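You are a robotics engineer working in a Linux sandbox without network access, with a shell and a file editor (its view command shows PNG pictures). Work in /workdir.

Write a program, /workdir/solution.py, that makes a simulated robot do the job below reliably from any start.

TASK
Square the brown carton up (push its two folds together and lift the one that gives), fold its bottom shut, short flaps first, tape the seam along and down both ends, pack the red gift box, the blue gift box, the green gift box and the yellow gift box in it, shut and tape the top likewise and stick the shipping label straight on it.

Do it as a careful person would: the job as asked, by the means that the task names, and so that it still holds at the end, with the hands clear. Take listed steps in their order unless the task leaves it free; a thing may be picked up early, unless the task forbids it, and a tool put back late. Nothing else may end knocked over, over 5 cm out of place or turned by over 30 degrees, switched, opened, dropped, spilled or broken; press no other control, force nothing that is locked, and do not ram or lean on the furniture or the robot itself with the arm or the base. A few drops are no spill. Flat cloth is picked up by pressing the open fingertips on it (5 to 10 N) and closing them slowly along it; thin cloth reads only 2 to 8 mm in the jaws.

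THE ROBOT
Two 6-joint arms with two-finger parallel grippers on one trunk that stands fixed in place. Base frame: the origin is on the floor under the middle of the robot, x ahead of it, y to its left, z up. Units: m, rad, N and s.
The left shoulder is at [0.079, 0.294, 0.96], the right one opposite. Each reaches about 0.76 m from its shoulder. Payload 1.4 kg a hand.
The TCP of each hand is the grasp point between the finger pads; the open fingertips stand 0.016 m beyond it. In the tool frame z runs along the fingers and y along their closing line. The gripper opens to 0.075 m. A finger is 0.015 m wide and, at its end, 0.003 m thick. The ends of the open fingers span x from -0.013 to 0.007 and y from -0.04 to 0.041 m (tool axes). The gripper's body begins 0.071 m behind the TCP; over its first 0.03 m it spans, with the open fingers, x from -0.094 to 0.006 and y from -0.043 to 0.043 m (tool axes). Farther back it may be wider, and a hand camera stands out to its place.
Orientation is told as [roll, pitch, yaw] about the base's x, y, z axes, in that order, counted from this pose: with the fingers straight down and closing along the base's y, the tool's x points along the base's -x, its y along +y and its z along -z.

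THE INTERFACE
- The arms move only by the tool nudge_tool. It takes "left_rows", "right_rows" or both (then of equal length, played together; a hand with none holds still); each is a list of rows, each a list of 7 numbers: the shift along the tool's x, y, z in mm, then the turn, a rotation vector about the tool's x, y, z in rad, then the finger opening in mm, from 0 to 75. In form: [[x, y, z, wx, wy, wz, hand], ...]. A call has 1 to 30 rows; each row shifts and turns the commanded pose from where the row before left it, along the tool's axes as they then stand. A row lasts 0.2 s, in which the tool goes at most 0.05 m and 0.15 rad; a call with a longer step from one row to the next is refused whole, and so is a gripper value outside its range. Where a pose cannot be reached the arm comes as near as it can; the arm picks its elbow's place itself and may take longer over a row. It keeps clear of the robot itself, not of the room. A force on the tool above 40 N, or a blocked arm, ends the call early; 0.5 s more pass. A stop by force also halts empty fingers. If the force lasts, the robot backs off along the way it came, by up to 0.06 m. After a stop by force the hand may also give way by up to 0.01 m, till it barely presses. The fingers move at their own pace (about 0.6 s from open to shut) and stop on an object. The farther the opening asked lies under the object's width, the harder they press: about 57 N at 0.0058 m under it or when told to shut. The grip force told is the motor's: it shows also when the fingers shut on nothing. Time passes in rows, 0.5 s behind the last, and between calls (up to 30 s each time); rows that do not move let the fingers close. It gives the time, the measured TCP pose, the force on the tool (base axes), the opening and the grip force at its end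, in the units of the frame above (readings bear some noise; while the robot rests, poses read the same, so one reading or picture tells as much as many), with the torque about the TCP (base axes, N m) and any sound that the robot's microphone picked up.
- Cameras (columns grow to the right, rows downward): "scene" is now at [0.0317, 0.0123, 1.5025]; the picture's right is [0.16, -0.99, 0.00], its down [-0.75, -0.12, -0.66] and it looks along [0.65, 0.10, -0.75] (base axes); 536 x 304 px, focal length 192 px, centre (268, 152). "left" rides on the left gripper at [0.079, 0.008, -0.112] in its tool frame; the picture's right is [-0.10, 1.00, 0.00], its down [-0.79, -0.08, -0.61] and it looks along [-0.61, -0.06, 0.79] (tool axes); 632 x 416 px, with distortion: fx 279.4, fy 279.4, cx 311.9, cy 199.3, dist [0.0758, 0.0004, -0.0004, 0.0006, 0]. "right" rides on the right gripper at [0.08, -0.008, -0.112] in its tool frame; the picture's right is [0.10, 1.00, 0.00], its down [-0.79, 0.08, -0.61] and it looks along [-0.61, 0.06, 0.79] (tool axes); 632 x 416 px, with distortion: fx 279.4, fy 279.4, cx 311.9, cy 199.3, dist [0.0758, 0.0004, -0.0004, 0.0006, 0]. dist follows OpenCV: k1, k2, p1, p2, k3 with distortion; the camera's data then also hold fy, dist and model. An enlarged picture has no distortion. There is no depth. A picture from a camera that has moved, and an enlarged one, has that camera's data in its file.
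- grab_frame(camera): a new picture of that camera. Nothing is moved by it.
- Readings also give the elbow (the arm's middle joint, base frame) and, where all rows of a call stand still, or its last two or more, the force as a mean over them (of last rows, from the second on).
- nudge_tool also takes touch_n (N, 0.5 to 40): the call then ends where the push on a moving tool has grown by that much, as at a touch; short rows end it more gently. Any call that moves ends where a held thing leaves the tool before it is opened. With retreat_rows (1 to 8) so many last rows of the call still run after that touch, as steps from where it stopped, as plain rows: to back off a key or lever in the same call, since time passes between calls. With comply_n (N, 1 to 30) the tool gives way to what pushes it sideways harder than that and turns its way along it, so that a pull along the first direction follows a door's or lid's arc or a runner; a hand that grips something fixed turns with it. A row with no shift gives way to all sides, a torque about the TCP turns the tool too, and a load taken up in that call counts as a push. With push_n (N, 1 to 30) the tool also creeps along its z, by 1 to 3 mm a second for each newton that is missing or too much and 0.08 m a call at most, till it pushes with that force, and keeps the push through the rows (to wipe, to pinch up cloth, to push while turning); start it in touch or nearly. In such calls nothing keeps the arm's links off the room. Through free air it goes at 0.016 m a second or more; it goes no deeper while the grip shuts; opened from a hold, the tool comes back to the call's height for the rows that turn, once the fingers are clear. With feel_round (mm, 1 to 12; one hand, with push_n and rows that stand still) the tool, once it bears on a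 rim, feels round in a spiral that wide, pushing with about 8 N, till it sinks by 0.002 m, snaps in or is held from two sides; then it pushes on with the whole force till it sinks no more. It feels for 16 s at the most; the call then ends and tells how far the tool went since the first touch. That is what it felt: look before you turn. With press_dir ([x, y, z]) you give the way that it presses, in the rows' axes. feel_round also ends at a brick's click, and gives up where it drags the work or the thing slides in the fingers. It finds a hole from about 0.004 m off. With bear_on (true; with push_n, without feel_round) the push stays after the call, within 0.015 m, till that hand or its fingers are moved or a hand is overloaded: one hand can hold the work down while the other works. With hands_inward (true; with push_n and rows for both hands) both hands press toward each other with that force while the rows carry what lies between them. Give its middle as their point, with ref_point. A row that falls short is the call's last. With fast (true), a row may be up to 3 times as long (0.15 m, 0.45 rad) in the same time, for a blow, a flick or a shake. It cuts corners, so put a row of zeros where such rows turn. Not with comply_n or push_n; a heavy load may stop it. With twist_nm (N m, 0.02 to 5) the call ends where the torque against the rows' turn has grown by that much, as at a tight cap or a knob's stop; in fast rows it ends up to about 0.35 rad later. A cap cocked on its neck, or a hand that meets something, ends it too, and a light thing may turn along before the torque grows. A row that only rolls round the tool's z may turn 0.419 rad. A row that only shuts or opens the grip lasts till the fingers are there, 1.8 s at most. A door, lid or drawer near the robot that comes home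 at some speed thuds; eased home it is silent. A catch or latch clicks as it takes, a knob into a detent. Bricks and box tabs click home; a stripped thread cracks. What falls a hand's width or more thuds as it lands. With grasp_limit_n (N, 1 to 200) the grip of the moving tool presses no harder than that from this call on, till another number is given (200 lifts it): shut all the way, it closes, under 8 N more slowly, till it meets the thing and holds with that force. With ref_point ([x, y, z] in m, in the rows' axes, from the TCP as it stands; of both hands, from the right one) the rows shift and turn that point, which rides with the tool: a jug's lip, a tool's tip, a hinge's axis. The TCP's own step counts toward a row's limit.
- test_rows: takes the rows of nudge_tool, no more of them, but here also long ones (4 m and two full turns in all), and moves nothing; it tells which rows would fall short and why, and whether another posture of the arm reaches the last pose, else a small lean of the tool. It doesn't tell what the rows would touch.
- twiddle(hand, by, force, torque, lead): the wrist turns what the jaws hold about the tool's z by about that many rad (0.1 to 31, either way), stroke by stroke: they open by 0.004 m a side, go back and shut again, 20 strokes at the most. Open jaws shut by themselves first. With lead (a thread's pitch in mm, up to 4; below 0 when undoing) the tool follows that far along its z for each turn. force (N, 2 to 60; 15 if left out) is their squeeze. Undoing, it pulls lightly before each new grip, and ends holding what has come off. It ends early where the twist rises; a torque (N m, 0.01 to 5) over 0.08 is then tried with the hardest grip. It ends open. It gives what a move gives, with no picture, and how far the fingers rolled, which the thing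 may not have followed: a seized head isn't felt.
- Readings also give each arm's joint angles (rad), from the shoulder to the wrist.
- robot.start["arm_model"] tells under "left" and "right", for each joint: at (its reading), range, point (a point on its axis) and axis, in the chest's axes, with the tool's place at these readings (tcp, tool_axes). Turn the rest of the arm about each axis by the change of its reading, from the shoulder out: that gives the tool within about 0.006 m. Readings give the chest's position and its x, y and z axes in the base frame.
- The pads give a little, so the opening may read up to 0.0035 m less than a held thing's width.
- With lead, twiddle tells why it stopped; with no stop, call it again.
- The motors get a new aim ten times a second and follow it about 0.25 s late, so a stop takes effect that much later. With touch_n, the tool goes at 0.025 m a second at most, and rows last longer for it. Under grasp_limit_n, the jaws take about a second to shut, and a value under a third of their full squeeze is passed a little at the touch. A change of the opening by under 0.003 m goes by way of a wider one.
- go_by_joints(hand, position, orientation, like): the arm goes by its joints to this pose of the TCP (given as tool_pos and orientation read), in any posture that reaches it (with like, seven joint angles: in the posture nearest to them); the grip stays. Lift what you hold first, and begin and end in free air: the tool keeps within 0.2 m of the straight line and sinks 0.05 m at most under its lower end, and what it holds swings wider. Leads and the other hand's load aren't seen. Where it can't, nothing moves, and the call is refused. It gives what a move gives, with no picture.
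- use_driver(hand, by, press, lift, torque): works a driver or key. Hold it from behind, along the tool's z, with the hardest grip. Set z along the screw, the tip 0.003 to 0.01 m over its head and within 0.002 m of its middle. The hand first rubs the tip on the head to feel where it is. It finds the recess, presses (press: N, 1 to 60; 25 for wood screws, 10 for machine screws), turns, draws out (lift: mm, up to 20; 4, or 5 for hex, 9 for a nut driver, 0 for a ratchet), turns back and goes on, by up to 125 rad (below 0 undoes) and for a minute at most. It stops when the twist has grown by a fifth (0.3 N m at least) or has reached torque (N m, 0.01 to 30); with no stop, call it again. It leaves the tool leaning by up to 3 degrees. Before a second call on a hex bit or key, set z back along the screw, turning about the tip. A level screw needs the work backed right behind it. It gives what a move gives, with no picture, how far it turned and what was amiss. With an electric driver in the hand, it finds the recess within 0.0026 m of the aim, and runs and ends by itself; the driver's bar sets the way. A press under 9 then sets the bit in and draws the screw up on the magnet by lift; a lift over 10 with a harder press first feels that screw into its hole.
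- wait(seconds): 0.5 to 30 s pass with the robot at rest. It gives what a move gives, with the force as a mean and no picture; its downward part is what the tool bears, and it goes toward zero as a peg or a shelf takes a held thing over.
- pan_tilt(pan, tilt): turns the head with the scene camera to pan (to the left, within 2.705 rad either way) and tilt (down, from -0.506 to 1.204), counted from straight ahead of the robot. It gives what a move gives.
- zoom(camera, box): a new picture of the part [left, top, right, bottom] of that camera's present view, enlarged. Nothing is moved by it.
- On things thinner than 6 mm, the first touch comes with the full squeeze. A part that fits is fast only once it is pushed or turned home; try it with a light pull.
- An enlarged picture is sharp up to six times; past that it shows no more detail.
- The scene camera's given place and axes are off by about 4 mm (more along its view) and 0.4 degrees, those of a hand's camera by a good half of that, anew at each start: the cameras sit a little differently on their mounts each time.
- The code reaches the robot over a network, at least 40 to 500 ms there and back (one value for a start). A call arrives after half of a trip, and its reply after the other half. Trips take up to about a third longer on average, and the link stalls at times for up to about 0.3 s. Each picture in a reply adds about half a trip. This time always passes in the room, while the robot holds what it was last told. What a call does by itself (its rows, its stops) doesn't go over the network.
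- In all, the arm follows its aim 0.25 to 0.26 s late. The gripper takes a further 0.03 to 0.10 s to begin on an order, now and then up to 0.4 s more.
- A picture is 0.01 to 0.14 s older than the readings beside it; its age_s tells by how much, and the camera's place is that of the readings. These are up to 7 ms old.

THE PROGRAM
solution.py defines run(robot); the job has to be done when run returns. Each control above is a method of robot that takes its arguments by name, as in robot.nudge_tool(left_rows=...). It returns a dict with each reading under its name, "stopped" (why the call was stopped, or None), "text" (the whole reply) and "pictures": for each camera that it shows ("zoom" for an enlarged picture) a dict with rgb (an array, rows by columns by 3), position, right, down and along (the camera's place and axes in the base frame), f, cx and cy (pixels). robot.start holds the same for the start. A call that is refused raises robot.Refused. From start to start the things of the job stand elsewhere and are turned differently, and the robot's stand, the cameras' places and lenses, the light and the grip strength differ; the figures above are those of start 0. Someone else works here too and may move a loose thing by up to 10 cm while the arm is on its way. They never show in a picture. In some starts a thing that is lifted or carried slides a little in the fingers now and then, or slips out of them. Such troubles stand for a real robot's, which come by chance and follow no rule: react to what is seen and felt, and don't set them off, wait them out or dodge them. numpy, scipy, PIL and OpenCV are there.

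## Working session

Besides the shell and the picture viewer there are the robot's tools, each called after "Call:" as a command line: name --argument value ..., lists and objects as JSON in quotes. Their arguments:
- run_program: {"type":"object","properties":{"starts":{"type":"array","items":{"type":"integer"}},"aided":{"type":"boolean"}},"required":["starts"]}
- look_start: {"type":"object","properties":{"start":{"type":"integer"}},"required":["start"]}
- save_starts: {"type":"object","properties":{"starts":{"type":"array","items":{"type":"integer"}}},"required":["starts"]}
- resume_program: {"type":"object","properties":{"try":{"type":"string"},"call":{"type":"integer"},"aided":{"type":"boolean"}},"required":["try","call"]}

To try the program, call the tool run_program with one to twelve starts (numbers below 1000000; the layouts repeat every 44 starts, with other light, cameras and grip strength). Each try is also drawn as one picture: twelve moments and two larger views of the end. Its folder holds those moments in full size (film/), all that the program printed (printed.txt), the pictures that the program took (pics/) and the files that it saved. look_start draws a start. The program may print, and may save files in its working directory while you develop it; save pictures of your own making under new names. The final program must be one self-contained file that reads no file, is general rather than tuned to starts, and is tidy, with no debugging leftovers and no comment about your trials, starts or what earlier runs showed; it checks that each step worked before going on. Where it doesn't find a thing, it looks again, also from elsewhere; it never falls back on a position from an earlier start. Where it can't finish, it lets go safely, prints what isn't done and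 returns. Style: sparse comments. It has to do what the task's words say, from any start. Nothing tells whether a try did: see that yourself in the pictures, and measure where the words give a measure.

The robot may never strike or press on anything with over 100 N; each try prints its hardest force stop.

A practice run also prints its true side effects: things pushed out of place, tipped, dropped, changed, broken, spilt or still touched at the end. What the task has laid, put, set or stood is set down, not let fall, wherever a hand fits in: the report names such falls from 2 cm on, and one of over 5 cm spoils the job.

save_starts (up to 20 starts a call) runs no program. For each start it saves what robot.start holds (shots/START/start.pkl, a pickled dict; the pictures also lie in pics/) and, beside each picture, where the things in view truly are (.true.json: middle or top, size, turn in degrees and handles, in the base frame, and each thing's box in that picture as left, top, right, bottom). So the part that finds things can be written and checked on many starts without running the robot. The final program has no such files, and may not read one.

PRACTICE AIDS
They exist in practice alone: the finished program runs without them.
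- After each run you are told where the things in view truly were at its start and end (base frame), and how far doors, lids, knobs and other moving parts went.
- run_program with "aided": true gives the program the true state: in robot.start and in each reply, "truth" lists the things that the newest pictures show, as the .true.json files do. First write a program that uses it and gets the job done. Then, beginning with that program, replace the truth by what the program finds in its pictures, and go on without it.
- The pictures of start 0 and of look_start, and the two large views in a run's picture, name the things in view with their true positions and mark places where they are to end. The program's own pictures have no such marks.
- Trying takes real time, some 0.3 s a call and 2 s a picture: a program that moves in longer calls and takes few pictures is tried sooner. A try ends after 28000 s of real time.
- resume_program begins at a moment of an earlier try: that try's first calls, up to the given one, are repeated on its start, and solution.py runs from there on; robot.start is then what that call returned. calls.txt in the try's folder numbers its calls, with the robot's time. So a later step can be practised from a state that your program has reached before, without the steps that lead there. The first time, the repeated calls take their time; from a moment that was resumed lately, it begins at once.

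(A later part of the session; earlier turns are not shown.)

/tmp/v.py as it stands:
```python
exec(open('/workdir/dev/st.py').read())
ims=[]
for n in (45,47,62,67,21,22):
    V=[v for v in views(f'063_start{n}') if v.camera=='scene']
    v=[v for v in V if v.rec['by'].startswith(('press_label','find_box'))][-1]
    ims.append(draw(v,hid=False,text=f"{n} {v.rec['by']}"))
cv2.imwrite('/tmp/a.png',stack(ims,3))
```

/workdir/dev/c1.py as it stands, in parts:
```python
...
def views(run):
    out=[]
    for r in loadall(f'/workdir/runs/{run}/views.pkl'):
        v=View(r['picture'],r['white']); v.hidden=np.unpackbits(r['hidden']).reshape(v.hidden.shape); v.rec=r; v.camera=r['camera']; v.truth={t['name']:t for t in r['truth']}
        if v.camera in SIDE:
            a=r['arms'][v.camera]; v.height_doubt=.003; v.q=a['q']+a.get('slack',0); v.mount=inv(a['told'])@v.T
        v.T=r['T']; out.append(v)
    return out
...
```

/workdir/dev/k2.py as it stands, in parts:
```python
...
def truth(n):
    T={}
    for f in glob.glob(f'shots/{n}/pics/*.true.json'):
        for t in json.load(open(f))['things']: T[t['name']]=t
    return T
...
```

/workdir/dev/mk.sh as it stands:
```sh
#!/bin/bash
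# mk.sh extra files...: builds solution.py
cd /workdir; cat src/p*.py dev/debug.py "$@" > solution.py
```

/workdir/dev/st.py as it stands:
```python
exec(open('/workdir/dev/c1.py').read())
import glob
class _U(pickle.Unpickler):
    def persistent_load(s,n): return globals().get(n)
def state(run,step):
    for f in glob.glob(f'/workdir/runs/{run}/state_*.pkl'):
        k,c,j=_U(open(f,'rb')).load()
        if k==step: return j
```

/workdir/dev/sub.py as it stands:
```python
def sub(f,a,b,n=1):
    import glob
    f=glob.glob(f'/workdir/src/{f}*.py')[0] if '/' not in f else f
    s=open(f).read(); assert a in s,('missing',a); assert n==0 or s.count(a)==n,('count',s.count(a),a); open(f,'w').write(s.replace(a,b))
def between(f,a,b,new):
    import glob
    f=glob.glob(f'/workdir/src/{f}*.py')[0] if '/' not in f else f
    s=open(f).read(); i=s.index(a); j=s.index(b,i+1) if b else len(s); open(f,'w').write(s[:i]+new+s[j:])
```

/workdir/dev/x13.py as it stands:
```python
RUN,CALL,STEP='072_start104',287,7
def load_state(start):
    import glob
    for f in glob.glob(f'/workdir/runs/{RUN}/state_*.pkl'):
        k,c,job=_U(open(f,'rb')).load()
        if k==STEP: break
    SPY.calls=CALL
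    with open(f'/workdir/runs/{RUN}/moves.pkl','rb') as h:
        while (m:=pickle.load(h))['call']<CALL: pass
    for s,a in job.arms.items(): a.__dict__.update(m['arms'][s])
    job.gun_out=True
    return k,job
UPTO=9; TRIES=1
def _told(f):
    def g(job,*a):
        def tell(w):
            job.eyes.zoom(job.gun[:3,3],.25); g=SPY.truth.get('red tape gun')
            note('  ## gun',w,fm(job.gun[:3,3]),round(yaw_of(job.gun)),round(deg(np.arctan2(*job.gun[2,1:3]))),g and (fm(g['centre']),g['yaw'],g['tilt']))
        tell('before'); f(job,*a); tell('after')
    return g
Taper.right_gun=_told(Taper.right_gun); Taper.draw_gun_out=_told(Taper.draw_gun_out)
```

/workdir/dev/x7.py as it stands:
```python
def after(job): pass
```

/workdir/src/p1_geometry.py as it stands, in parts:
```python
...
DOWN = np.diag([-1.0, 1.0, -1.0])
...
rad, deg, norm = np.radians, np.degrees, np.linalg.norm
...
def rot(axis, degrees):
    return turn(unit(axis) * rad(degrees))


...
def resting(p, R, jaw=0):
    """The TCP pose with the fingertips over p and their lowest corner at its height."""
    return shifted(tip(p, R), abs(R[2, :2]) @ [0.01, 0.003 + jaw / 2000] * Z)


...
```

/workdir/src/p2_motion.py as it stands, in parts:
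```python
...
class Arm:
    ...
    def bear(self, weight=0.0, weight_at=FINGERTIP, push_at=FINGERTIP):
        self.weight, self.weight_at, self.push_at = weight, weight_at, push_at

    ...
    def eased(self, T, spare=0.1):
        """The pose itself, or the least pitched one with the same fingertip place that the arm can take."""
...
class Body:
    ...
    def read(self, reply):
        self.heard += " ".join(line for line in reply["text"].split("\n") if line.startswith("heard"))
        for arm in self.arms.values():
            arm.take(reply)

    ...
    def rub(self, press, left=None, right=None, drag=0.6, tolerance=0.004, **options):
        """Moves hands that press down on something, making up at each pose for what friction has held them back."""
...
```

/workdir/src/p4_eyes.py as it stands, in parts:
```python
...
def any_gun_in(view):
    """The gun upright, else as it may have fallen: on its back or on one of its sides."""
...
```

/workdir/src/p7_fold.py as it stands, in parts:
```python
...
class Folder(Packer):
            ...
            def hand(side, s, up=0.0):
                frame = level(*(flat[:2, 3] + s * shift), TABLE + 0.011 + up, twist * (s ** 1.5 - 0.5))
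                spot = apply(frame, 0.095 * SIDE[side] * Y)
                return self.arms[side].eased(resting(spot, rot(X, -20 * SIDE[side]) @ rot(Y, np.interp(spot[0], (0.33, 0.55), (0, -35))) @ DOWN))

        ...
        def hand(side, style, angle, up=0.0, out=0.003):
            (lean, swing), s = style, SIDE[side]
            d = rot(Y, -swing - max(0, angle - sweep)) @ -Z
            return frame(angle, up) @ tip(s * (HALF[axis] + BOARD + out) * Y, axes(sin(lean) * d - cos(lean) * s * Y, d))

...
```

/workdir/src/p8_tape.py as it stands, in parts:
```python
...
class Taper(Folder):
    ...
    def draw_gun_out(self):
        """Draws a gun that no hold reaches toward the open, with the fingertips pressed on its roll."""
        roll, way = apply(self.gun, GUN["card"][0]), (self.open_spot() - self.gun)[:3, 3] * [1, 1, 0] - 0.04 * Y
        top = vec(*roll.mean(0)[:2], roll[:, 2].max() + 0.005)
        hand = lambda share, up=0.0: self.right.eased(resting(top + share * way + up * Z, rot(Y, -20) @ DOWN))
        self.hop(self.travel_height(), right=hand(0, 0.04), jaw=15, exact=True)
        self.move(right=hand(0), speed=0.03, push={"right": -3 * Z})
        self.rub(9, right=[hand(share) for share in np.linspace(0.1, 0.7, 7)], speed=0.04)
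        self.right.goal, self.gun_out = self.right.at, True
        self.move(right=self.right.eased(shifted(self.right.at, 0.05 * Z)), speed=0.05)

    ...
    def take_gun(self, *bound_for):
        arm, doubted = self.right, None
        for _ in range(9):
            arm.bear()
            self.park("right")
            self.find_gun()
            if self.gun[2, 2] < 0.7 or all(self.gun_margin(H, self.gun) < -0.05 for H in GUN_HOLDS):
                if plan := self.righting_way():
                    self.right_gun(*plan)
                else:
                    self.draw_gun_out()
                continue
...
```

```bash
cd /workdir && cp solution_069.py solution.py && cat runs/073_start104/printed.txt | tail -20 | cut -c1-200; grep -n "## gun\|Trouble\|step" runs/073_start104/notes.txt | cut -c1-200 | head -40
```

```text
3:  ## gun before (598 -190 768) -50 -180 None
16:  ## gun after (598 -190 768) -50 -180 None
19:  ## gun before (582 -206 768) -51 -180 None
32:  ## gun after (582 -206 768) -51 -180 None
35:  ## gun before (567 -219 768) -46 -180 None
48:  ## gun after (567 -219 768) -46 -180 None
51:  ## gun before (563 -224 768) -45 -180 None
62:  ## gun after (440 -390 790) -42 -95 None
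65:  ## gun before (536 -225 768) -42 -180 None
76:  ## gun after (440 -390 790) -42 -95 ('(450 -396 789)', -49.0, 90)
79:  ## gun before (448 -387 788) -48 -90 None
90:  ## gun after (440 -390 779) -30 -15 ('(439 -409 773)', -23.0, 4)
```

View /workdir/runs/073_start104/film.png

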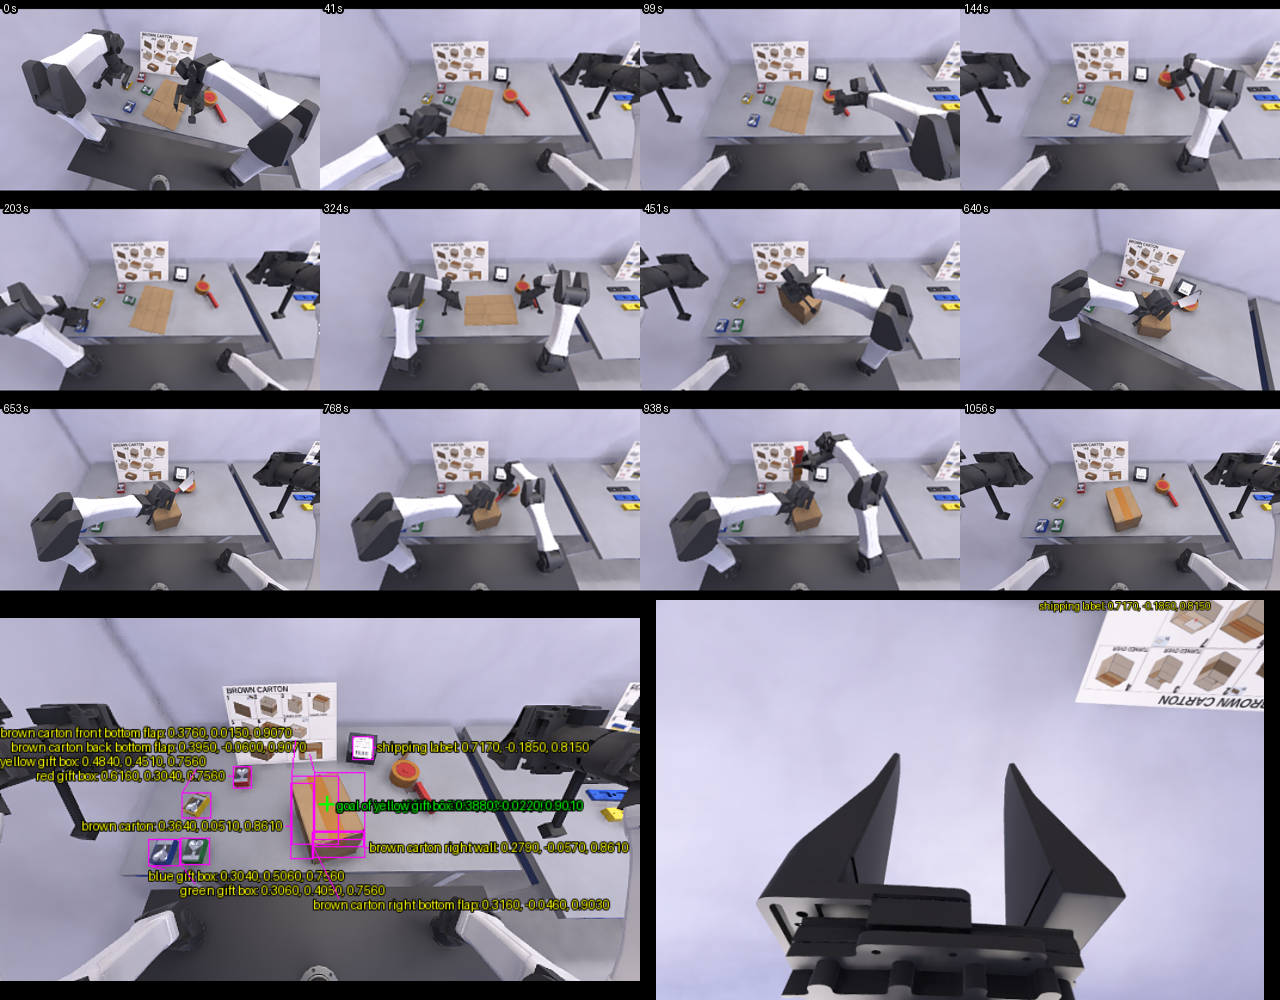

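```bash
cd /workdir && sed -n 1,92p runs/073_start104/notes.txt | cut -c1-170
```

```text
== 7 tape the bottom @287 631s
   found tape gun (598 -190 768) -50
  ## gun before (598 -190 768) -50 -180 None
 #309 draw_gun_out:1648 r(613 -226 834) e(-2 -3 -6) F(-3 0 -0) w15 B(392 -20 861) y16 t180 w88 b[90 90 89 90]
 #310 draw_gun_out:1649 r(609 -227 809) e(-7 -3 9) F(-9 -2 7) w15 B(392 -20 861) y16 t180 w88 b[90 90 89 90]
 #311 draw_gun_out:1650 r(584 -261 795) e(-16 -18 -14) F(4 2 6) w15 B(392 -20 861) y16 t180 w88 b[90 90 89 90]
 #312 draw_gun_out:1650 r(584 -259 795) e(-13 -10 -5) F(4 1 10) w15 B(392 -20 861) y16 t180 w88 b[90 90 89 90]
 #313 draw_gun_out:1650 r(573 -276 794) e(-8 -4 -6) F(5 3 9) w15 B(392 -20 861) y16 t180 w88 b[90 90 89 90]
 #314 draw_gun_out:1650 r(513 -318 766) e(-48 -19 -34) F(2 0 0) w15 B(392 -20 861) y16 t180 w88 b[90 90 89 90]
 #315 draw_gun_out:1650 r(573 -316 778) e(-4 -9 -22) F(-5 0 1) w15 B(392 -20 861) y16 t180 w88 b[90 90 89 90]
 #316 draw_gun_out:1650 r(467 -343 753) e(-64 -10 -47) F(4 -0 -3) w15 B(392 -20 861) y16 t180 w88 b[90 90 89 90]
 #317 draw_gun_out:1650 r(540 -366 782) e(-5 -12 -18) F(-4 1 1) w15 B(392 -20 861) y16 t180 w88 b[90 90 89 90]
 #318 draw_gun_out:1650 r(521 -363 777) e(5 -11 -23) F(4 -1 -1) w15 B(392 -20 861) y16 t180 w88 b[90 90 89 90]
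 #319 draw_gun_out:1650 r(509 -364 778) e(5 -11 -22) F(3 -1 -2) w15 B(392 -20 861) y16 t180 w88 b[90 90 89 90]
 #320 draw_gun_out:1652 r(510 -365 826) e(2 -1 -2) F(0 -1 -1) w15 B(392 -20 861) y16 t180 w88 b[90 90 89 90]
  ## gun after (598 -190 768) -50 -180 None
 #322 park:973 r(346 -360 1163) e(1 0 -2) F(2 0 2) w15 B(392 -20 861) y16 t180 w88 b[90 90 90 90]
   found tape gun (582 -206 768) -51
  ## gun before (582 -206 768) -51 -180 None
 #325 draw_gun_out:1648 r(595 -244 832) e(-4 -5 -8) F(3 0 1) w15 B(392 -20 861) y16 t180 w88 b[90 90 90 90]
 #326 draw_gun_out:1649 r(589 -244 803) e(-9 -5 3) F(-0 -1 10) w15 B(392 -20 861) y16 t180 w88 b[90 90 89 90]
 #327 draw_gun_out:1650 r(573 -272 795) e(-12 -14 -8) F(4 4 9) w15 B(392 -20 861) y16 t180 w88 b[90 90 90 90]
 #328 draw_gun_out:1650 r(572 -270 794) e(-8 -4 -6) F(6 3 9) w15 B(392 -20 861) y16 t180 w88 b[90 90 90 90]
 #329 draw_gun_out:1650 r(552 -297 791) e(-12 -7 -9) F(5 3 8) w15 B(392 -20 861) y16 t180 w88 b[90 90 90 90]
 #330 draw_gun_out:1650 r(512 -328 773) e(-42 -22 -27) F(0 0 0) w15 B(392 -20 861) y16 t180 w88 b[90 90 90 90]
 #331 draw_gun_out:1650 r(560 -326 780) e(-3 -13 -20) F(-4 1 0) w15 B(392 -20 861) y16 t180 w88 b[90 90 90 90]
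 #332 draw_gun_out:1650 r(458 -344 753) e(-65 -8 -47) F(4 0 -1) w15 B(392 -20 861) y16 t180 w88 b[90 90 90 90]
 #333 draw_gun_out:1650 r(533 -372 781) e(-6 -13 -19) F(-3 1 1) w15 B(392 -20 861) y16 t180 w88 b[90 90 90 90]
 #334 draw_gun_out:1650 r(516 -370 778) e(4 -13 -22) F(3 1 -1) w15 B(392 -20 861) y16 t180 w88 b[90 90 90 90]
 #335 draw_gun_out:1650 r(504 -368 778) e(5 -12 -22) F(4 -1 0) w15 B(392 -20 861) y16 t180 w88 b[90 90 90 90]
 #336 draw_gun_out:1652 r(504 -371 826) e(1 -2 -2) F(-1 -0 -2) w15 B(392 -20 861) y16 t180 w88 b[90 90 90 90]
  ## gun after (582 -206 768) -51 -180 None
 #338 park:973 r(346 -361 1161) e(1 -1 -3) F(0 -0 2) w15 B(392 -20 861) y16 t180 w88 b[90 90 90 90]
   found tape gun (567 -219 768) -46
  ## gun before (567 -219 768) -46 -180 None
 #341 draw_gun_out:1648 r(582 -255 834) e(-4 -3 -6) F(-3 -0 -0) w15 B(392 -20 861) y16 t180 w88 b[90 90 90 90]
 #342 draw_gun_out:1649 r(577 -255 802) e(-9 -3 2) F(-1 -1 9) w15 B(392 -20 861) y16 t180 w88 b[90 90 90 90]
 #343 draw_gun_out:1650 r(569 -270 800) e(-4 -1 -3) F(4 4 10) w16 B(392 -20 861) y16 t180 w88 b[90 90 90 90]
 #344 draw_gun_out:1650 r(557 -288 794) e(-7 -3 -6) F(5 4 9) w15 B(392 -20 861) y16 t180 w88 b[90 90 90 90]
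 #345 draw_gun_out:1650 r(543 -307 791) e(-11 -6 -9) F(5 3 8) w15 B(392 -20 861) y16 t180 w88 b[90 90 90 90]
 #346 draw_gun_out:1650 r(501 -335 770) e(-45 -20 -30) F(2 1 0) w15 B(392 -20 861) y16 t180 w88 b[90 90 90 90]
 #347 draw_gun_out:1650 r(560 -329 780) e(-0 -9 -20) F(-5 -1 1) w15 B(392 -20 861) y16 t180 w88 b[90 90 90 90]
 #348 draw_gun_out:1650 r(454 -348 754) e(-64 -4 -46) F(3 -0 -2) w15 B(392 -20 861) y16 t180 w88 b[90 90 90 90]
 #349 draw_gun_out:1650 r(534 -376 782) e(-3 -10 -18) F(-4 0 1) w15 B(392 -20 861) y16 t180 w88 b[90 90 90 90]
 #350 draw_gun_out:1650 r(515 -373 778) e(7 -11 -22) F(4 1 -0) w15 B(392 -20 861) y16 t180 w88 b[90 90 90 90]
 #351 draw_gun_out:1650 r(500 -371 779) e(6 -10 -21) F(4 0 -2) w15 B(392 -20 861) y16 t180 w88 b[90 90 90 90]
 #352 draw_gun_out:1652 r(500 -373 827) e(0 -2 -2) F(-0 0 -2) w15 B(392 -20 861) y16 t180 w88 b[90 90 90 90]
  ## gun after (567 -219 768) -46 -180 None
 #354 park:973 r(346 -359 1163) e(0 1 -2) F(1 1 2) w15 B(392 -20 861) y16 t180 w88 b[90 90 90 90]
   found tape gun (563 -224 768) -45
  ## gun before (563 -224 768) -45 -180 None
 #357 right_gun:1656 r(523 -160 797) e(0 -1 -3) F(-3 0 -0) w60 B(392 -20 861) y16 t180 w88 b[90 90 90 90]
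 #358 right_gun:1657 r(522 -160 799) e(-1 -1 -1) F(1 0 0) w60 B(392 -20 861) y16 t180 w88 b[90 90 90 90]
 #359 right_gun:1658 r(516 -157 767) e(-3 -3 11) F(-3 -0 3) w60 B(392 -20 861) y16 t180 w88 b[90 90 90 90]
 #360 right_gun:1659 r(517 -156 767) e(-1 -2 12) F(-6 -1 3) w22 B(392 -20 861) y16 t180 w88 b[90 90 90 90]
   > stopped in row 12 (right hand): the held thing left the tool; the commanded pose is now the measured one
 #363 right_gun:1663 r(671 -320 877) e(1 0 1) F(-1 -0 -2) w0 B(392 -20 861) y16 t180 w88 b[90 90 88 88]
 #365 right_gun:1664 r(530 -471 907) e(2 -8 19) F(-0 2 2) w0 B(392 -20 861) y16 t180 w88 b[90 90 89 90]
 #366 right_gun:1666 r(392 -326 782) e(3 -0 4) F(1 -1 -1) w0 B(392 -20 861) y16 t180 w88 b[90 90 89 90]
 #367 right_gun:1667 r(390 -325 782) e(1 1 4) F(1 -2 2) w49 B(392 -20 861) y16 t180 w88 b[90 90 89 90]
 #368 right_gun:1668 r(372 -356 791) e(2 -1 -1) F(-0 3 2) w50 B(392 -20 861) y16 t180 w88 b[90 90 89 90]
  ## gun after (440 -390 790) -42 -95 None
 #370 park:973 r(345 -362 1161) e(0 -2 -4) F(1 -2 2) w50 B(392 -20 861) y16 t180 w88 b[90 90 89 90]
   found tape gun (536 -225 768) -42
  ## gun before (536 -225 768) -42 -180 None
 #376 right_gun:1656 r(492 -165 794) e(-0 -2 -6) F(2 0 -0) w60 B(392 -20 861) y16 t180 w88 b[90 90 89 90]
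 #377 right_gun:1657 r(491 -165 795) e(-2 -2 -5) F(2 1 -0) w60 B(392 -20 861) y16 t180 w88 b[90 90 89 90]
 #378 right_gun:1657 r(493 -164 797) e(0 -2 -3) F(3 0 1) w60 B(392 -20 861) y16 t180 w88 b[90 90 89 90]
 #379 right_gun:1658 r(482 -161 764) e(-6 -3 8) F(-1 2 4) w60 B(392 -20 861) y16 t180 w88 b[90 90 89 90]
 #380 right_gun:1659 r(484 -160 764) e(-4 -2 8) F(-0 0 2) w22 B(392 -20 861) y16 t180 w88 b[90 90 89 90]
 #381 right_gun:1663 r(535 -467 902) e(7 -4 -11) F(-0 2 -3) w22 B(392 -20 861) y16 t180 w88 b[90 90 89 90]
 #382 right_gun:1664 r(529 -463 887) e(1 -0 -1) F(-1 3 -1) w22 B(392 -20 861) y16 t180 w88 b[90 90 89 90]
 #383 right_gun:1666 r(389 -326 777) e(0 -0 -0) F(0 -1 -0) w22 B(392 -20 861) y16 t180 w88 b[90 90 89 90]
 #384 right_gun:1667 r(389 -325 781) e(0 1 4) F(0 -2 2) w49 B(392 -20 861) y16 t180 w88 b[90 90 89 90]
 #385 right_gun:1668 r(372 -357 790) e(3 -2 -3) F(-1 3 1) w50 B(392 -20 861) y16 t180 w88 b[90 90 89 90]
  ## gun after (440 -390 790) -42 -95 ('(450 -396 789)', -49.0, 90)
 #387 park:973 r(345 -361 1160) e(-0 -1 -5) F(1 -2 3) w50 B(392 -20 861) y16 t180 w88 b[90 90 89 90]
   found tape gun (448 -387 788) -48
  ## gun before (448 -387 788) -48 -90 None
 #390 right_gun:1656 r(389 -330 806) e(-5 -3 -3) F(-0 -0 -1) w60 B(392 -20 861) y16 t180 w88 b[90 90 89 90]
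 #391 right_gun:1657 r(393 -328 807) e(-1 -1 -2) F(0 1 -1) w60 B(392 -20 861) y16 t180 w88 b[90 90 89 90]
 #392 right_gun:1657 r(395 -328 809) e(1 -1 0) F(2 0 -0) w60 B(392 -20 861) y16 t180 w88 b[90 90 89 90]
 #393 right_gun:1658 r(411 -343 773) e(2 2 1) F(0 0 -1) w60 B(392 -20 861) y16 t180 w88 b[90 90 89 90]
 #394 right_gun:1659 r(411 -343 773) e(2 2 1) F(1 0 2) w34 B(392 -20 861) y16 t180 w88 b[90 90 89 90]
 #395 right_gun:1663 r(537 -506 833) e(2 -4 -6) F(-1 1 -2) w34 B(392 -20 861) y16 t180 w88 b[90 90 90 90]
 #396 right_gun:1664 r(536 -502 813) e(2 -0 -1) F(-1 1 -0) w34 B(392 -20 861) y16 t180 w88 b[90 90 90 90]
 #397 right_gun:1666 r(387 -366 772) e(2 -1 1) F(3 -2 1) w34 B(392 -20 861) y16 t180 w88 b[90 90 90 90]
 #398 right_gun:1667 r(387 -366 778) e(1 -0 6) F(-0 2 4) w50 B(392 -20 861) y16 t180 w88 b[90 90 90 90]
 #399 right_gun:1668 r(359 -388 782) e(1 -2 -5) F(2 0 -3) w50 B(392 -20 861) y16 t180 w88 b[90 90 90 90]
  ## gun after (440 -390 779) -30 -15 ('(439 -409 773)', -23.0, 4)
 #401 park:973 r(345 -360 1160) e(0 -0 -5) F(0 -2 2) w50 B(392 -20 861) y16 t180 w88 b[90 90 90 90]
   found tape gun (445 -391 769) -29
```

```bash
cd /workdir && cat src/p2_motion.py
```

```text
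# ---------------------------------------------------------------- motion

STIFFNESS = vec(80, 80, 80, 10, 10, 10)
FRICTION = vec(6.5, 7, 7, 24, 19, 15) / 1000
PLAY = 0.002
TRUNK = [block((-0.2, -0.41, 0), (0.15, 0.41, 0.89)), block((-0.1, -0.06, 0), (0.07, 0.06, 0.96))]
RIGHT_SHOULDER = block((0, -0.36, 0.89), (0.12, -0.24, 1))


class Arm:
    """Turns wanted poses and pushes into commands for soft joints with friction, play and false zeros."""

    def __init__(self, side, reading):
        self.side = side
        self.base, self.offset = np.eye(4), np.zeros(6)
        self.q, self.slack = np.zeros(6), np.zeros(6)
        self.jaw = 75.0
        self.bear()
        self.take(reading)
        self.relax()
        self.command = self.told

    def bear(self, weight=0.0, weight_at=FINGERTIP, push_at=FINGERTIP):
        self.weight, self.weight_at, self.push_at = weight, weight_at, push_at

    def take(self, reading):
        R = Rotation.from_euler("xyz", reading[self.side + "_orientation"]).as_matrix() @ DOWN
        self.told = pose(reading[self.side + "_tool_pos"], R)
        q = joints_for(self.side, self.told)
        self.q, self.slack = q, np.clip(self.slack + self.q - q, -PLAY, PLAY)
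        self.angles = [float(a) for a in reading[self.side + "_joint angles"]]
        self.width = reading[self.side + "_width"] * 1000

    @property
    def at(self):
        return self.base @ fk(self.side, self.q + self.slack + self.offset)

    @property
    def end(self):
        return apply(self.at, self.push_at)

    @property
    def miss(self):
        return self.end - apply(self.goal, self.push_at)

    def joints(self, T):
        return joints_for(self.side, inv(self.base) @ T) - self.offset

    def margin(self, *poses):
        """What the joints have to spare (rad). Beyond the stretched arm's reach it falls with the distance."""
        q = np.array([self.joints(T) for T in poses])
        spare = np.minimum(q - LIMITS[:, 0], LIMITS[:, 1] - q)
        for k in np.flatnonzero(q[:, 2] < LIMITS[2, 0]):
            spare[k, 2] = -3 * apart(self.base @ fk(self.side, np.clip(q[k], *LIMITS.T) + self.offset), poses[k])[0]
        camera_off_trunk = room(np.array([apply(T, [0.09, 0, -0.122]) for T in poses]), TRUNK) - 0.033
        return min(spare.min(), 6 * camera_off_trunk)

    def eased(self, T, spare=0.1):
        """The pose itself, or the least pitched one with the same fingertip place that the arm can take."""
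        across = turn(-SIDE[self.side] * self.joints(T)[0] * Z) @ Y
        best, most = T, -np.inf
        for angle in sorted(range(-70, 41, 2), key=abs):
            other = tip(apply(T, FINGERTIP), rot(across, angle) @ T[:3, :3])
            if (margin := self.margin(other)) > spare:
                return other
            if margin > most + 0.005:
                best, most = other, margin
        return best

    def relax(self):
        self.lead, self.push = np.zeros(6), np.zeros(3)
        self.command, self.goal = self.aim(self.q, self.push), self.at

    def give(self, q, push):
        R = fk(self.side, q)[:3, :3]
        lift = self.weight * Z
        wrench = np.r_[push + lift, np.cross(R @ self.push_at, push) + np.cross(R @ self.weight_at, lift)]
        return jacobian(self.side, q).T @ wrench / STIFFNESS if wrench.any() else np.zeros(6)

    def aim(self, q, push):
        """The command for these joint angles. The friction of shoulder and elbow grows with what they bear."""
        upper, *frames = links(self.side, q)
        reach = np.array([(T - upper)[:3, 3] for T in frames]) @ np.cross(upper[:3, 1], Z)
        give = self.give(q, push)
        borne = vec(0, reach @ [0.15, 0.19, 0.07] - give[1], 0.07 - give[2], 0, 0, 0)
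        return fk(self.side, np.clip(q + give + self.lead * (FRICTION + 0.19 * abs(borne)), LIMITS[:, 0] + 0.01, LIMITS[:, 1] - 0.01))

    def row(self, T, push, relax=False):
        q = self.joints(T)
        step = q - self.joints(self.goal)
        self.lead = np.zeros(6) if relax else np.clip(self.lead + np.clip(step / 0.003, -0.7, 0.7), -1, 1)
        d = inv(self.command) @ self.aim(q, push)
        d = blend(np.eye(4), d, 1 / max(1.0, norm(d[:3, 3]) / 0.049, norm(turn_of(d[:3, :3])) / 0.148))
        self.command, self.goal, self.push = self.command @ d, T, push
        return [*(d[:3, 3] * 1000).tolist(), *turn_of(d[:3, :3]).tolist(), self.jaw]

    def command_before(self, rows):
        T = self.command
        for row in reversed(rows):
            T = T @ inv(pose(np.divide(row[:3], 1000), turn(np.array(row[3:6]))))
        return T


def as_paths(left, right):
    return {s: [p] if isinstance(p, np.ndarray) else list(p) for s, p in zip(SIDE, (left, right)) if p is not None}


class Body:
    def __init__(self, robot):
        self.robot = robot
        self.arms = both(lambda s: Arm(s, robot.start))
        self.left, self.right = self.arms.values()
        self.heard, self.wall, self.strained = "", 0.48, False

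    def read(self, reply):
        self.heard += " ".join(line for line in reply["text"].split("\n") if line.startswith("heard"))
        for arm in self.arms.values():
            arm.take(reply)

    def send(self, rows, **options):
        """Plays rows and tells whether they ran to their end."""
        count = len(next(iter(rows.values())))
        size = int(np.ceil(count / np.ceil(count / 30)))
        for k in range(0, count, size):
            try:
                reply = self.robot.nudge_tool(**{s + "_rows": r[k:k + size] for s, r in rows.items()}, **options)
            except self.robot.Refused as refusal:
                reply = {**self.robot.wait(seconds=0.5), "stopped": str(refusal)}
            self.read(reply)
            if reply["stopped"] or "out of reach" in reply["text"]:
                self.strained = "blocked" in reply["text"] and all(self.arms[s].push.any() for s in rows)
                measured, short = "is now the measured" in reply["text"], re.search(r"out of reach.*?row (\d+)", reply["text"])
                for s, arm in self.arms.items():
                    guess = arm.told if measured or s not in rows else arm.command_before(rows[s][k + (int(short[1]) if short else 0):])
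                    if s in rows:
                        arm.relax()
                    if s in rows or measured:
                        self.command_anew(arm, guess)
                if reply["stopped"] and not self.strained and "left the tool" not in reply["text"]:
                    raise Trouble(f"a move was stopped ({reply['stopped']})")
                return False
        return True

    def command_anew(self, arm, guess):
        """Rows count from the last command, which a call that is cut short leaves uncertain."""
        orientation = Rotation.from_matrix(arm.command[:3, :3] @ DOWN).as_euler("xyz")
        try:
            self.read(self.robot.go_by_joints(hand=arm.side, position=arm.command[:3, 3].tolist(), orientation=orientation.tolist(), like=arm.angles))
        except self.robot.Refused:
            arm.command = guess

    def move(self, left=None, right=None, speed=0.1, spin=30, jaw=None, push=None, rest=0, exact=False, resume=True, **options):
        """Runs one or both hands through their poses, each pushing (N, base axes) as given for them."""
        paths = as_paths(left, right)
        steps = {s: [self.arms[s].goal] for s in paths}
        pushes = {s: [self.arms[s].push] for s in paths}
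        for k in range(max(map(len, paths.values()))):
            legs = {s: (steps[s][-1], p[min(k, len(p) - 1)]) for s, p in paths.items()}
            wanted = {s: np.atleast_2d((push or {}).get(s, np.zeros(3)))[:k + 1][-1] for s in paths}
            seconds = max(max(*np.divide(apart(*legs[s]), (speed, spin)), norm(wanted[s] - pushes[s][-1]) / 18) for s in paths)
            n = max(1, int(np.ceil(seconds / 0.2 - 1e-6)))
            for s in paths:
                steps[s] += [blend(*legs[s], (i + 1) / n) for i in range(n)]
                pushes[s] += list(np.linspace(pushes[s][-1], wanted[s], n + 1)[1:])
        for s in paths:
            if self.arms[s].margin(*steps[s]) < min(0, self.arms[s].margin(steps[s][0])) - 0.05:
                raise Trouble(f"the {s} hand cannot reach its work")
        rows = {}
        for s in paths:
            arm = self.arms[s]
            if jaw is not None:
                arm.jaw = float(jaw[s] if isinstance(jaw, dict) else jaw)
            rows[s] = [arm.row(T, f) for T, f in zip(steps[s][1:], pushes[s][1:])]
            rows[s] += [arm.row(arm.goal, arm.push) for _ in range(rest + 2 * exact)]
            if exact:
                rows[s].append(arm.row(arm.goal, arm.push, relax=True))
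        if not self.send(rows, **options) and resume and not any(arm.weight and arm.width < 5 for arm in self.arms.values()):
            k = np.argmin(sum(np.array([apart(T, self.arms[s].goal) for T in steps[s]]) @ [1, 0.002] for s in paths))
            self.move(**{s: steps[s][k:] for s in paths}, speed=speed, spin=spin, rest=rest, exact=exact, resume=False,
                      push={s: np.multiply(pushes[s][k:], 0.75 if self.strained else 1) for s in paths}, **options)

    def rub(self, press, left=None, right=None, drag=0.6, tolerance=0.004, **options):
        """Moves hands that press down on something, making up at each pose for what friction has held them back."""
        paths = as_paths(left, right)
        count = len(next(iter(paths.values())))
        lead = {s: (self.arms[s].at - p[0])[2, 3] * Z for s, p in paths.items()}
        pull = {}
        for k in range(count + 2):
            goals = {s: p[min(k, count - 1)] for s, p in paths.items()}
            for s in paths if k < count else ():
                way = (goals[s] - self.arms[s].at)[:3, 3] * [1, 1, 0]
                pull[s] = drag * way / max(norm(way), 0.008)
            self.move(**{s: shifted(goals[s], lead[s]) for s in paths}, push={s: press * (pull[s] - Z) for s in paths}, **options)
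            misses = {s: self.arms[s].end - apply(goals[s], self.arms[s].push_at) for s in paths}
            lead = {s: np.r_[np.clip(lead[s][:2] - 0.8 * misses[s][:2], -0.04, 0.04), max(misses[s][2], 0)] for s in paths}
            if k >= count - 1 and max(norm(miss[:2]) for miss in misses.values()) < tolerance:
                return

    def swing(self, left=None, right=None, speed=0.2, **options):
        """Free travel: the TCP goes straight from pose to pose while the wrist joints turn evenly."""
        paths = as_paths(left, right)
        steps = {s: [self.arms[s].goal] for s in paths}
        for k in range(max(map(len, paths.values()))):
            legs = {s: (steps[s][-1], p[min(k, len(p) - 1)]) for s, p in paths.items()}
            ends = {s: [joints_for(s, T) for T in legs[s]] for s in paths}
            n = 1 + int(max(max(norm(ends[s][1] - ends[s][0]) / 0.13, apart(*legs[s])[0] / speed / 0.18) for s in paths))
            for s, t in itertools.product(paths, np.linspace(0, 1, n + 1)[1:]):
                by_joints = fk(s, ends[s][0] + t * (ends[s][1] - ends[s][0]))
                straight = pose(blend(*legs[s], t)[:3, 3], by_joints[:3, :3])
                spare = min(0.06, self.arms[s].margin(*legs[s]))
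                steps[s].append(legs[s][1] if t == 1 else self.arms[s].eased(self.off_wall(s, straight), spare))
        return self.move(**{s: p[1:] for s, p in steps.items()}, speed=speed, spin=41, **options)

    def off_wall(self, side, T):
        return shifted(T, min(0, self.wall - 0.012 - max(hand_balls(side, T, 75) @ [0, 1, 0, 1])) * Y)

    def hop(self, height, left=None, right=None, **options):
        """Free travel by way of a height."""
        ways = {s: [self.arms[s].eased(raised(T, height)) for T in (self.arms[s].goal, p[0])] + p for s, p in as_paths(left, right).items()}
        return self.swing(**ways, **options)

    def settle(self, side, tolerance=0.002):
        arm, goal = self.arms[side], self.arms[side].goal
        for gain in (0, 0.8):
            if norm(arm.miss) > tolerance:
                arm.lead = np.clip((arm.joints(goal) - arm.q) / 0.003, -1, 1)
                beyond = shifted(goal, -gain * np.clip(arm.miss, -0.007, 0.007))
                self.send({side: [arm.row(beyond, arm.push) for _ in range(3)] + [arm.row(goal, arm.push, relax=True)]})

    def grip(self, side, jaw, **options):
        self.arms[side].jaw = float(jaw)
        self.send({side: [[0.0] * 6 + [float(jaw)]] * 3}, **options)
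        return self.arms[side].width

    def open_slowly(self, side, jaws):
        self.arms[side].jaw = float(jaws[-1])
        self.send({side: [[0.0] * 6 + [float(jaw)] for jaw in jaws]})
```

```bash
cd /workdir && python3 - <<'E'
exec(open('dev/sub.py').read())
sub('p8_','''hand = lambda share, up=0.0: self.right.eased(resting(top + share * way + up * Z, rot(Y, -20) @ DOWN))''','''hand = lambda far, up=0.0: self.right.eased(resting(top + far * way / norm(way) + up * Z, rot(Y, -20) @ DOWN))''')
sub('p8_','''self.rub(9, right=[hand(share) for share in np.linspace(0.1, 0.7, 7)], speed=0.04)''','''self.rub(12, right=[hand(far) for far in (0.01, 0.03, 0.05)], tolerance=0.03, speed=0.04)''')
sub('p8_','''        for _ in range(9):
            arm.bear()''','''        for _ in range(12):
            arm.bear()''')
E
bash dev/mk.sh dev/x7.py dev/x13.py && echo ok
```

```text
ok
```

Call:
resume_program --try "072_start104" --call 287 --aided true

```text
start 104: the program ran to its end; ended at 664 s after 25 calls; force stops 0; side effects: none; picture: runs/074_start104/film.png
truly, at the start (base frame, m): brown carton middle [0.374, 0.057, 0.742], turned -14.0 degrees; red gift box middle [0.616, 0.304, 0.756], turned -86.0 degrees; brown carton inside top [0.364, 0.019, 0.818], turned -14.0 degrees; blue gift box middle [0.339, 0.305, 0.756], turned 81.0 degrees; green gift box middle [0.501, 0.222, 0.756], turned -14.0 degrees; yellow gift box middle [0.52, 0.392, 0.756], turned 78.0 degrees; shipping label middle [0.717, -0.185, 0.815], turned -100.0 degrees; brown carton left bottom flap middle [0.32, -0.011, 0.748], turned to 0.0 degrees (shut 90.0, open 0.0); brown carton front bottom flap middle [0.353, -0.024, 0.742], turned to 0.0 degrees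 (shut 90.0, open 0.0); brown carton left wall middle [0.34, 0.066, 0.748], turned to 2.0 degrees (shut 90.0, open 0.0); brown carton left top flap middle [0.36, 0.144, 0.748], turned to 0.0 degrees (shut 90.0, open 0.0); brown carton front top flap middle [0.395, 0.139, 0.742], turned to 0.0 degrees (shut 90.0, open 0.0); brown carton back bottom flap middle [0.499, -0.061, 0.751], turned to 0.0 degrees (shut 90.0, open 0.0); brown carton back wall middle [0.519, 0.02, 0.751], turned to 178.0 degrees (shut 90.0, open 0.0); brown carton back top flap middle [0.54, 0.101, 0.751], turned to 0.0 degrees (shut 90.0, open 0.0); red tape gun middle [0.493, -0.259, 0.769], turned 25.0 degrees
truly, at the end (base frame, m): brown carton middle [0.367, 0.061, 0.861], turned -166.0 degrees; red gift box middle [0.616, 0.304, 0.756], turned -86.0 degrees; brown carton inside top [0.386, -0.014, 0.901], turned -166.0 degrees; blue gift box middle [0.304, 0.506, 0.756], turned 89.0 degrees; green gift box middle [0.306, 0.405, 0.756], turned -91.0 degrees; yellow gift box middle [0.484, 0.451, 0.756], turned 69.0 degrees; shipping label middle [0.717, -0.185, 0.815], turned -100.0 degrees; brown carton back bottom flap middle [0.391, -0.06, 0.93], turned to 53.2 degrees (shut 90.0, open 0.0); brown carton front bottom flap middle [0.375, 0.031, 0.93], turned to 52.7 degrees (shut 90.0, open 0.0); brown carton back wall middle [0.399, -0.09, 0.861], turned to 92.5 degrees (shut 90.0, open 0.0); brown carton right bottom flap middle [0.312, -0.034, 0.904], turned to 88.7 degrees (shut 90.0, open 0.0)
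truly, parts that move: brown carton left bottom flap turns from 90 (shut) to 0 (open) degrees: 0 at the start, 0 to 0 on the way, 0 at the end; brown carton front bottom flap turns from 90 (shut) to 0 (open) degrees: 0 at the start, 0 to 89.2 on the way, 52.7 at the end; brown carton left wall turns from 90 (shut) to 0 (open) degrees: 2 at the start, 2 to 87.6 on the way, 87.6 at the end; brown carton left top flap turns from 90 (shut) to 0 (open) degrees: 0 at the start, 0 to 0 on the way, 0 at the end; brown carton front top flap turns from 90 (shut) to 0 (open) degrees: 0 at the start, 0 to 1.6 on the way, 1.5 at the end; brown carton back bottom flap turns from 90 (shut) to 0 (open) degrees: 0 at the start, 0 to 90 on the way, 53.2 at the end; brown carton back wall turns from 90 (shut) to 0 (open) degrees: 178 at the start, 92.4 to 178 on the way, 92.5 at the end; brown carton back top flap turns from 90 (shut) to 0 (open) degrees: 0 at the start, 0 to 0 on the way, 0 at the end
Could not tape the bottom: the tape gun is not to be seen.
GAVE UP at 7
```

```bash
cd /workdir && cp solution_069.py solution.py && cat runs/074_start104/printed.txt | tail -20 | cut -c1-200; grep -n "## gun\|Trouble\|draw_gun\|>" runs/074_start104/notes.txt | cut -c1-100 | head -50; rm -f /tmp/a.png; python3 dev/v.py 072 0 6
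```

```text
Could not tape the bottom: the tape gun is not to be seen.
GAVE UP at 7
2:FAILED tape the bottom Trouble('the tape gun is not to be seen') tape_seam:1906 take_gun:1675 find
/workdir/runs/072_start99 TypeError("'NoneType' object is not subscriptable")
```

View /workdir/runs/074_start104/film.png

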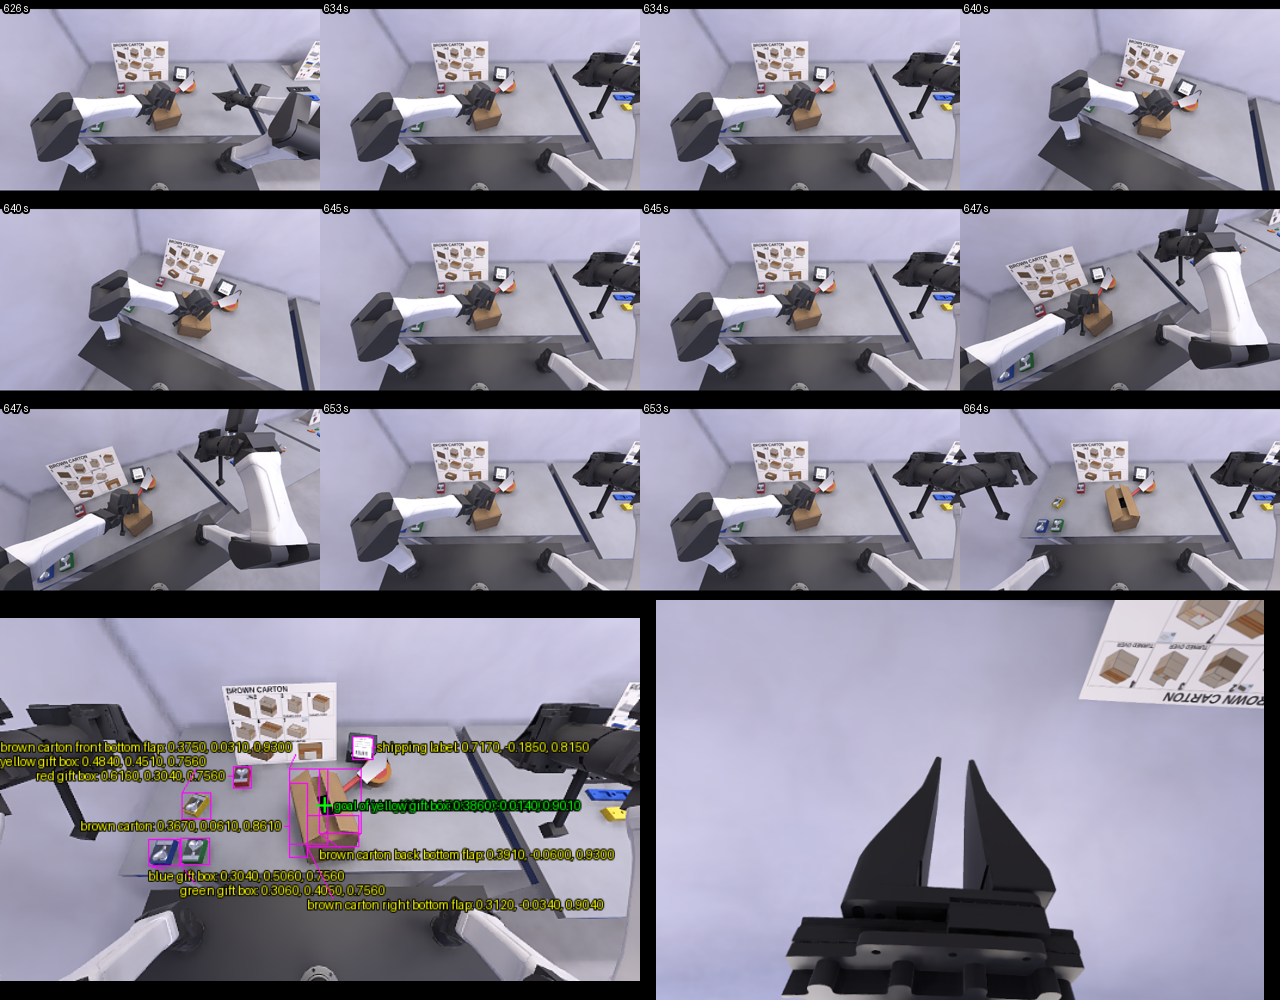

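```bash
cd /workdir && cat runs/074_start104/notes.txt | cut -c1-200 | head; cat > dev/c31.py <<'E'
exec(open('/workdir/dev/st.py').read())
_b=best
def best(f,l):
    global F
    F=list(f); return _b(F,l)
for run in sys.argv[1:]:
  for v in views(run):
    g=v.truth.get('red tape gun')
    if v.camera=='scene' and v.rec['call']<325:
        T=any_gun_in(v)
        print(run[:3],v.rec['call'],round(v.focal[0]),[(round(deg(np.arctan2(*T[2,1:3]))),round(s,2)) for T,s in F],g and (g['centre'],g['yaw'],g['tilt']))
E
python3 dev/c31.py 074_start104 073_start104; grep -n "def find" -A22 src/p5_job.py | head -90
```

```text
== 7 tape the bottom @287 631s
FAILED tape the bottom Trouble('the tape gun is not to be seen') tape_seam:1906 take_gun:1675 find_gun:995 ff:2195 find:987
 #309 withdraw:2042 l(393 -27 927) e(9 -9 12) F(1 0 4) w75 B(393 -21 861) y16 t180 w88 b[- 89 81 71]
 #310 withdraw:2042 r(345 -360 1167) e(-0 0 -0) F(1 0 -1) w15 B(393 -21 861) y16 t180 w88 b[- 89 81 71]
 #311 withdraw:2045 l(365 -7 960) e(2 1 -3) F(0 0 -2) w75 B(384 -15 861) y13 t180 w88 b[- 89 53 53]
 #312 park:973 l(345 361 1165) e(0 1 0) F(-0 0 -2) w75 B(383 -15 861) y13 t180 b[- 89 53 53]
074 288 796 [(-90, np.float64(0.12))] ([0.598, -0.2, 0.775], -51.0, 165)
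074 290 193 [(-180, np.float64(0.25))] ([0.598, -0.2, 0.775], -51.0, 165)
074 291 811 [] ([0.598, -0.2, 0.775], -51.0, 165)
074 292 802 [(-180, np.float64(0.37)), (-90, np.float64(0.13))] ([0.598, -0.2, 0.775], -51.0, 165)
074 293 840 [(-180, np.float64(0.3)), (-90, np.float64(0.12))] ([0.598, -0.2, 0.775], -51.0, 165)
074 295 193 [(-180, np.float64(0.3)), (-90, np.float64(0.25)), (90, np.float64(0.2))] ([0.598, -0.2, 0.775], -51.0, 165)
074 296 510 [(-90, np.float64(0.21)), (90, np.float64(0.16))] ([0.598, -0.2, 0.775], -51.0, 165)
074 297 648 [] ([0.598, -0.2, 0.775], -51.0, 165)
074 298 497 [(-90, np.float64(0.18)), (90, np.float64(0.15))] ([0.598, -0.2, 0.775], -51.0, 165)
074 300 193 [(-180, np.float64(0.25))] ([0.598, -0.2, 0.775], -51.0, 165)
074 302 193 [(-180, np.float64(0.2))] ([0.598, -0.2, 0.775], -51.0, 165)
074 303 467 [] ([0.598, -0.2, 0.775], -51.0, 165)
074 304 584 [(-180, np.float64(0.41))] ([0.598, -0.2, 0.775], -51.0, 165)
074 305 654 [(-180, np.float64(0.42))] ([0.598, -0.2, 0.775], -51.0, 165)
074 307 193 [(-180, np.float64(0.2))] ([0.598, -0.2, 0.775], -51.0, 165)
074 308 546 [(-90, np.float64(0.14))] ([0.598, -0.2, 0.775], -51.0, 165)
073 288 796 [(-90, np.float64(0.12))] None
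073 290 193 [(-180, np.float64(0.2))] None
073 291 811 [] None
073 292 802 [(-180, np.float64(0.34)), (-90, np.float64(0.11))] None
073 293 840 [(-180, np.float64(0.35)), (-90, np.float64(0.13))] None
073 295 193 [(-180, np.float64(0.3)), (-90, np.float64(0.35)), (90, np.float64(0.2))] None
073 296 510 [(-90, np.float64(0.16)), (90, np.float64(0.15))] None
073 297 649 [] None
073 298 497 [(-90, np.float64(0.16)), (90, np.float64(0.15))] None
073 300 193 [(-180, np.float64(0.2)), (-180, np.float64(0.25)), (-90, np.float64(0.3)), (90, np.float64(0.25))] None
073 302 193 [(-180, np.float64(0.2))] None
073 303 467 [] None
073 304 584 [(-180, np.float64(0.41)), (-90, np.float64(0.25))] None
073 305 654 [(-180, np.float64(0.45)), (-90, np.float64(0.23))] None
073 307 193 [(-180, np.float64(0.2))] None
073 308 692 [(-180, np.float64(0.39)), (-90, np.float64(0.14)), (90, np.float64(0.09))] None
073 321 692 [(-180, np.float64(0.56)), (-90, np.float64(0.18)), (90, np.float64(0.12))] None
073 323 829 [(-180, np.float64(0.6)), (-90, np.float64(0.19)), (90, np.float64(0.14))] None
073 324 678 [(-180, np.float64(0.53)), (-90, np.float64(0.21)), (90, np.float64(0.17))] None
34:    def find(self, name, finder, colour, z, size, last=None):
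35-        """Looks where a thing was, then at each patch of its colour, then again with the head turned."""
36-        found = None if last is None else finder(self.eyes.zoom(last[:3, 3], size))
37-        for pan in (0, 0.45, -0.45):
38-            if found is None:
39-                self.park()
40-                self.eyes.face(pan)
41-                spots = [p for p in (blob.mean(0) for blob in self.eyes.scene.blobs(colour, z)) if near_robot(p)]
42-                found = next((T for p in spots[:6] if (T := finder(self.eyes.zoom(p, size))) is not None), None)
43-                if pan:
44-                    self.eyes.face()
45-        if found is None:
46-            raise Trouble(f"the {name} is not to be seen")
47-        return found
48-
49:    def find_flat(self):
50-        self.flat = self.find("carton", flat_in, "card", TABLE, 0.23, self.flat)
51-        return self.flat
52-
53:    def find_gun(self):
54-        self.gun = self.find("tape gun", any_gun_in if self.gun_out else gun_in, "red", GUN_HEIGHT, 0.21, self.gun)
55-        if self.home is None or not self.gun_out and apart(self.gun, self.home)[0] > 0.035:
56-            self.home = self.gun
57-
58:    def find_label(self):
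59-        self.label = self.find("label", label_in, "paper", LABEL_HEIGHT, 0.1, self.label)
60-
61:    def find_gift(self, colour):
62-        finder = lambda view: gift_in(view, colour, where=lambda T: room(T[None, :3, 3], apply(self.gun, GUN_BLOCKS)) > 0.01)
63-        self.gifts[colour] = self.find(colour + " gift box", finder, "whole " + colour, TABLE + 0.016, 0.07, self.gifts.get(colour))
64-        return self.gifts[colour]
65-
66-    def update_gifts(self):
67-        """One that is hidden keeps its place until its own turn comes."""
68-        self.park()
69-        for colour in self.gifts:
70-            with contextlib.suppress(Trouble):
71-                self.find_gift(colour)
72-
73:    def find_tube(self):
74-        self.park()
75-        self.flat, self.opening = self.find("carton", lambda view: tube_in(view, self.flat), "card", TABLE + 0.06, 0.27, shifted(self.flat, 0.06 * Z))
76-        self.box = self.flat @ lying(self.opening) if self.opening > 12 else None
77-
78:    def find_box(self, *other_ways, hands_free=True):
79-        finder = lambda view: carton_in(view, [self.box, *other_ways], self.upper, self.lower)
80-        found = finder(self.eyes.zoom(self.carton(), 0.03)) or finder(self.eyes.zoom(self.carton(), 0.13))
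81-        if found is None and hands_free:
82-            found = self.find("carton", finder, "card", self.box[2, 3], 0.27)
83-        if found is not None:
84-            self.box, self.upper = found[0], np.where(self.upper < 60, found[1], self.upper)
85-        return found is not None
86-
87-    def confirm_box(self):
88-        """A last look, with the hands already near."""
89-        found = carton_in(self.eyes.zoom(self.carton(), 0.1), [self.box], self.upper, self.lower)
90-        if found is not None and not within(found[0], self.box, 0.016, 8):
91-            raise Trouble("the carton is no longer where it was")
92-
93-    def survey(self):
94-        self.find_flat()
95-        self.flat = self.eyes.calibrate_head(self.eyes.zoom(apply(self.flat, FLAT)), self.flat)
96-        for arm, other in ((self.left, self.right), (self.right, self.left)):
97-            if not any(self.calibrate(arm, other) for _ in range(3)):
98-                raise Trouble(f"the {arm.side} hand's camera does not agree with the head's")
99-        self.find_gun()
100-        self.find_label()
```

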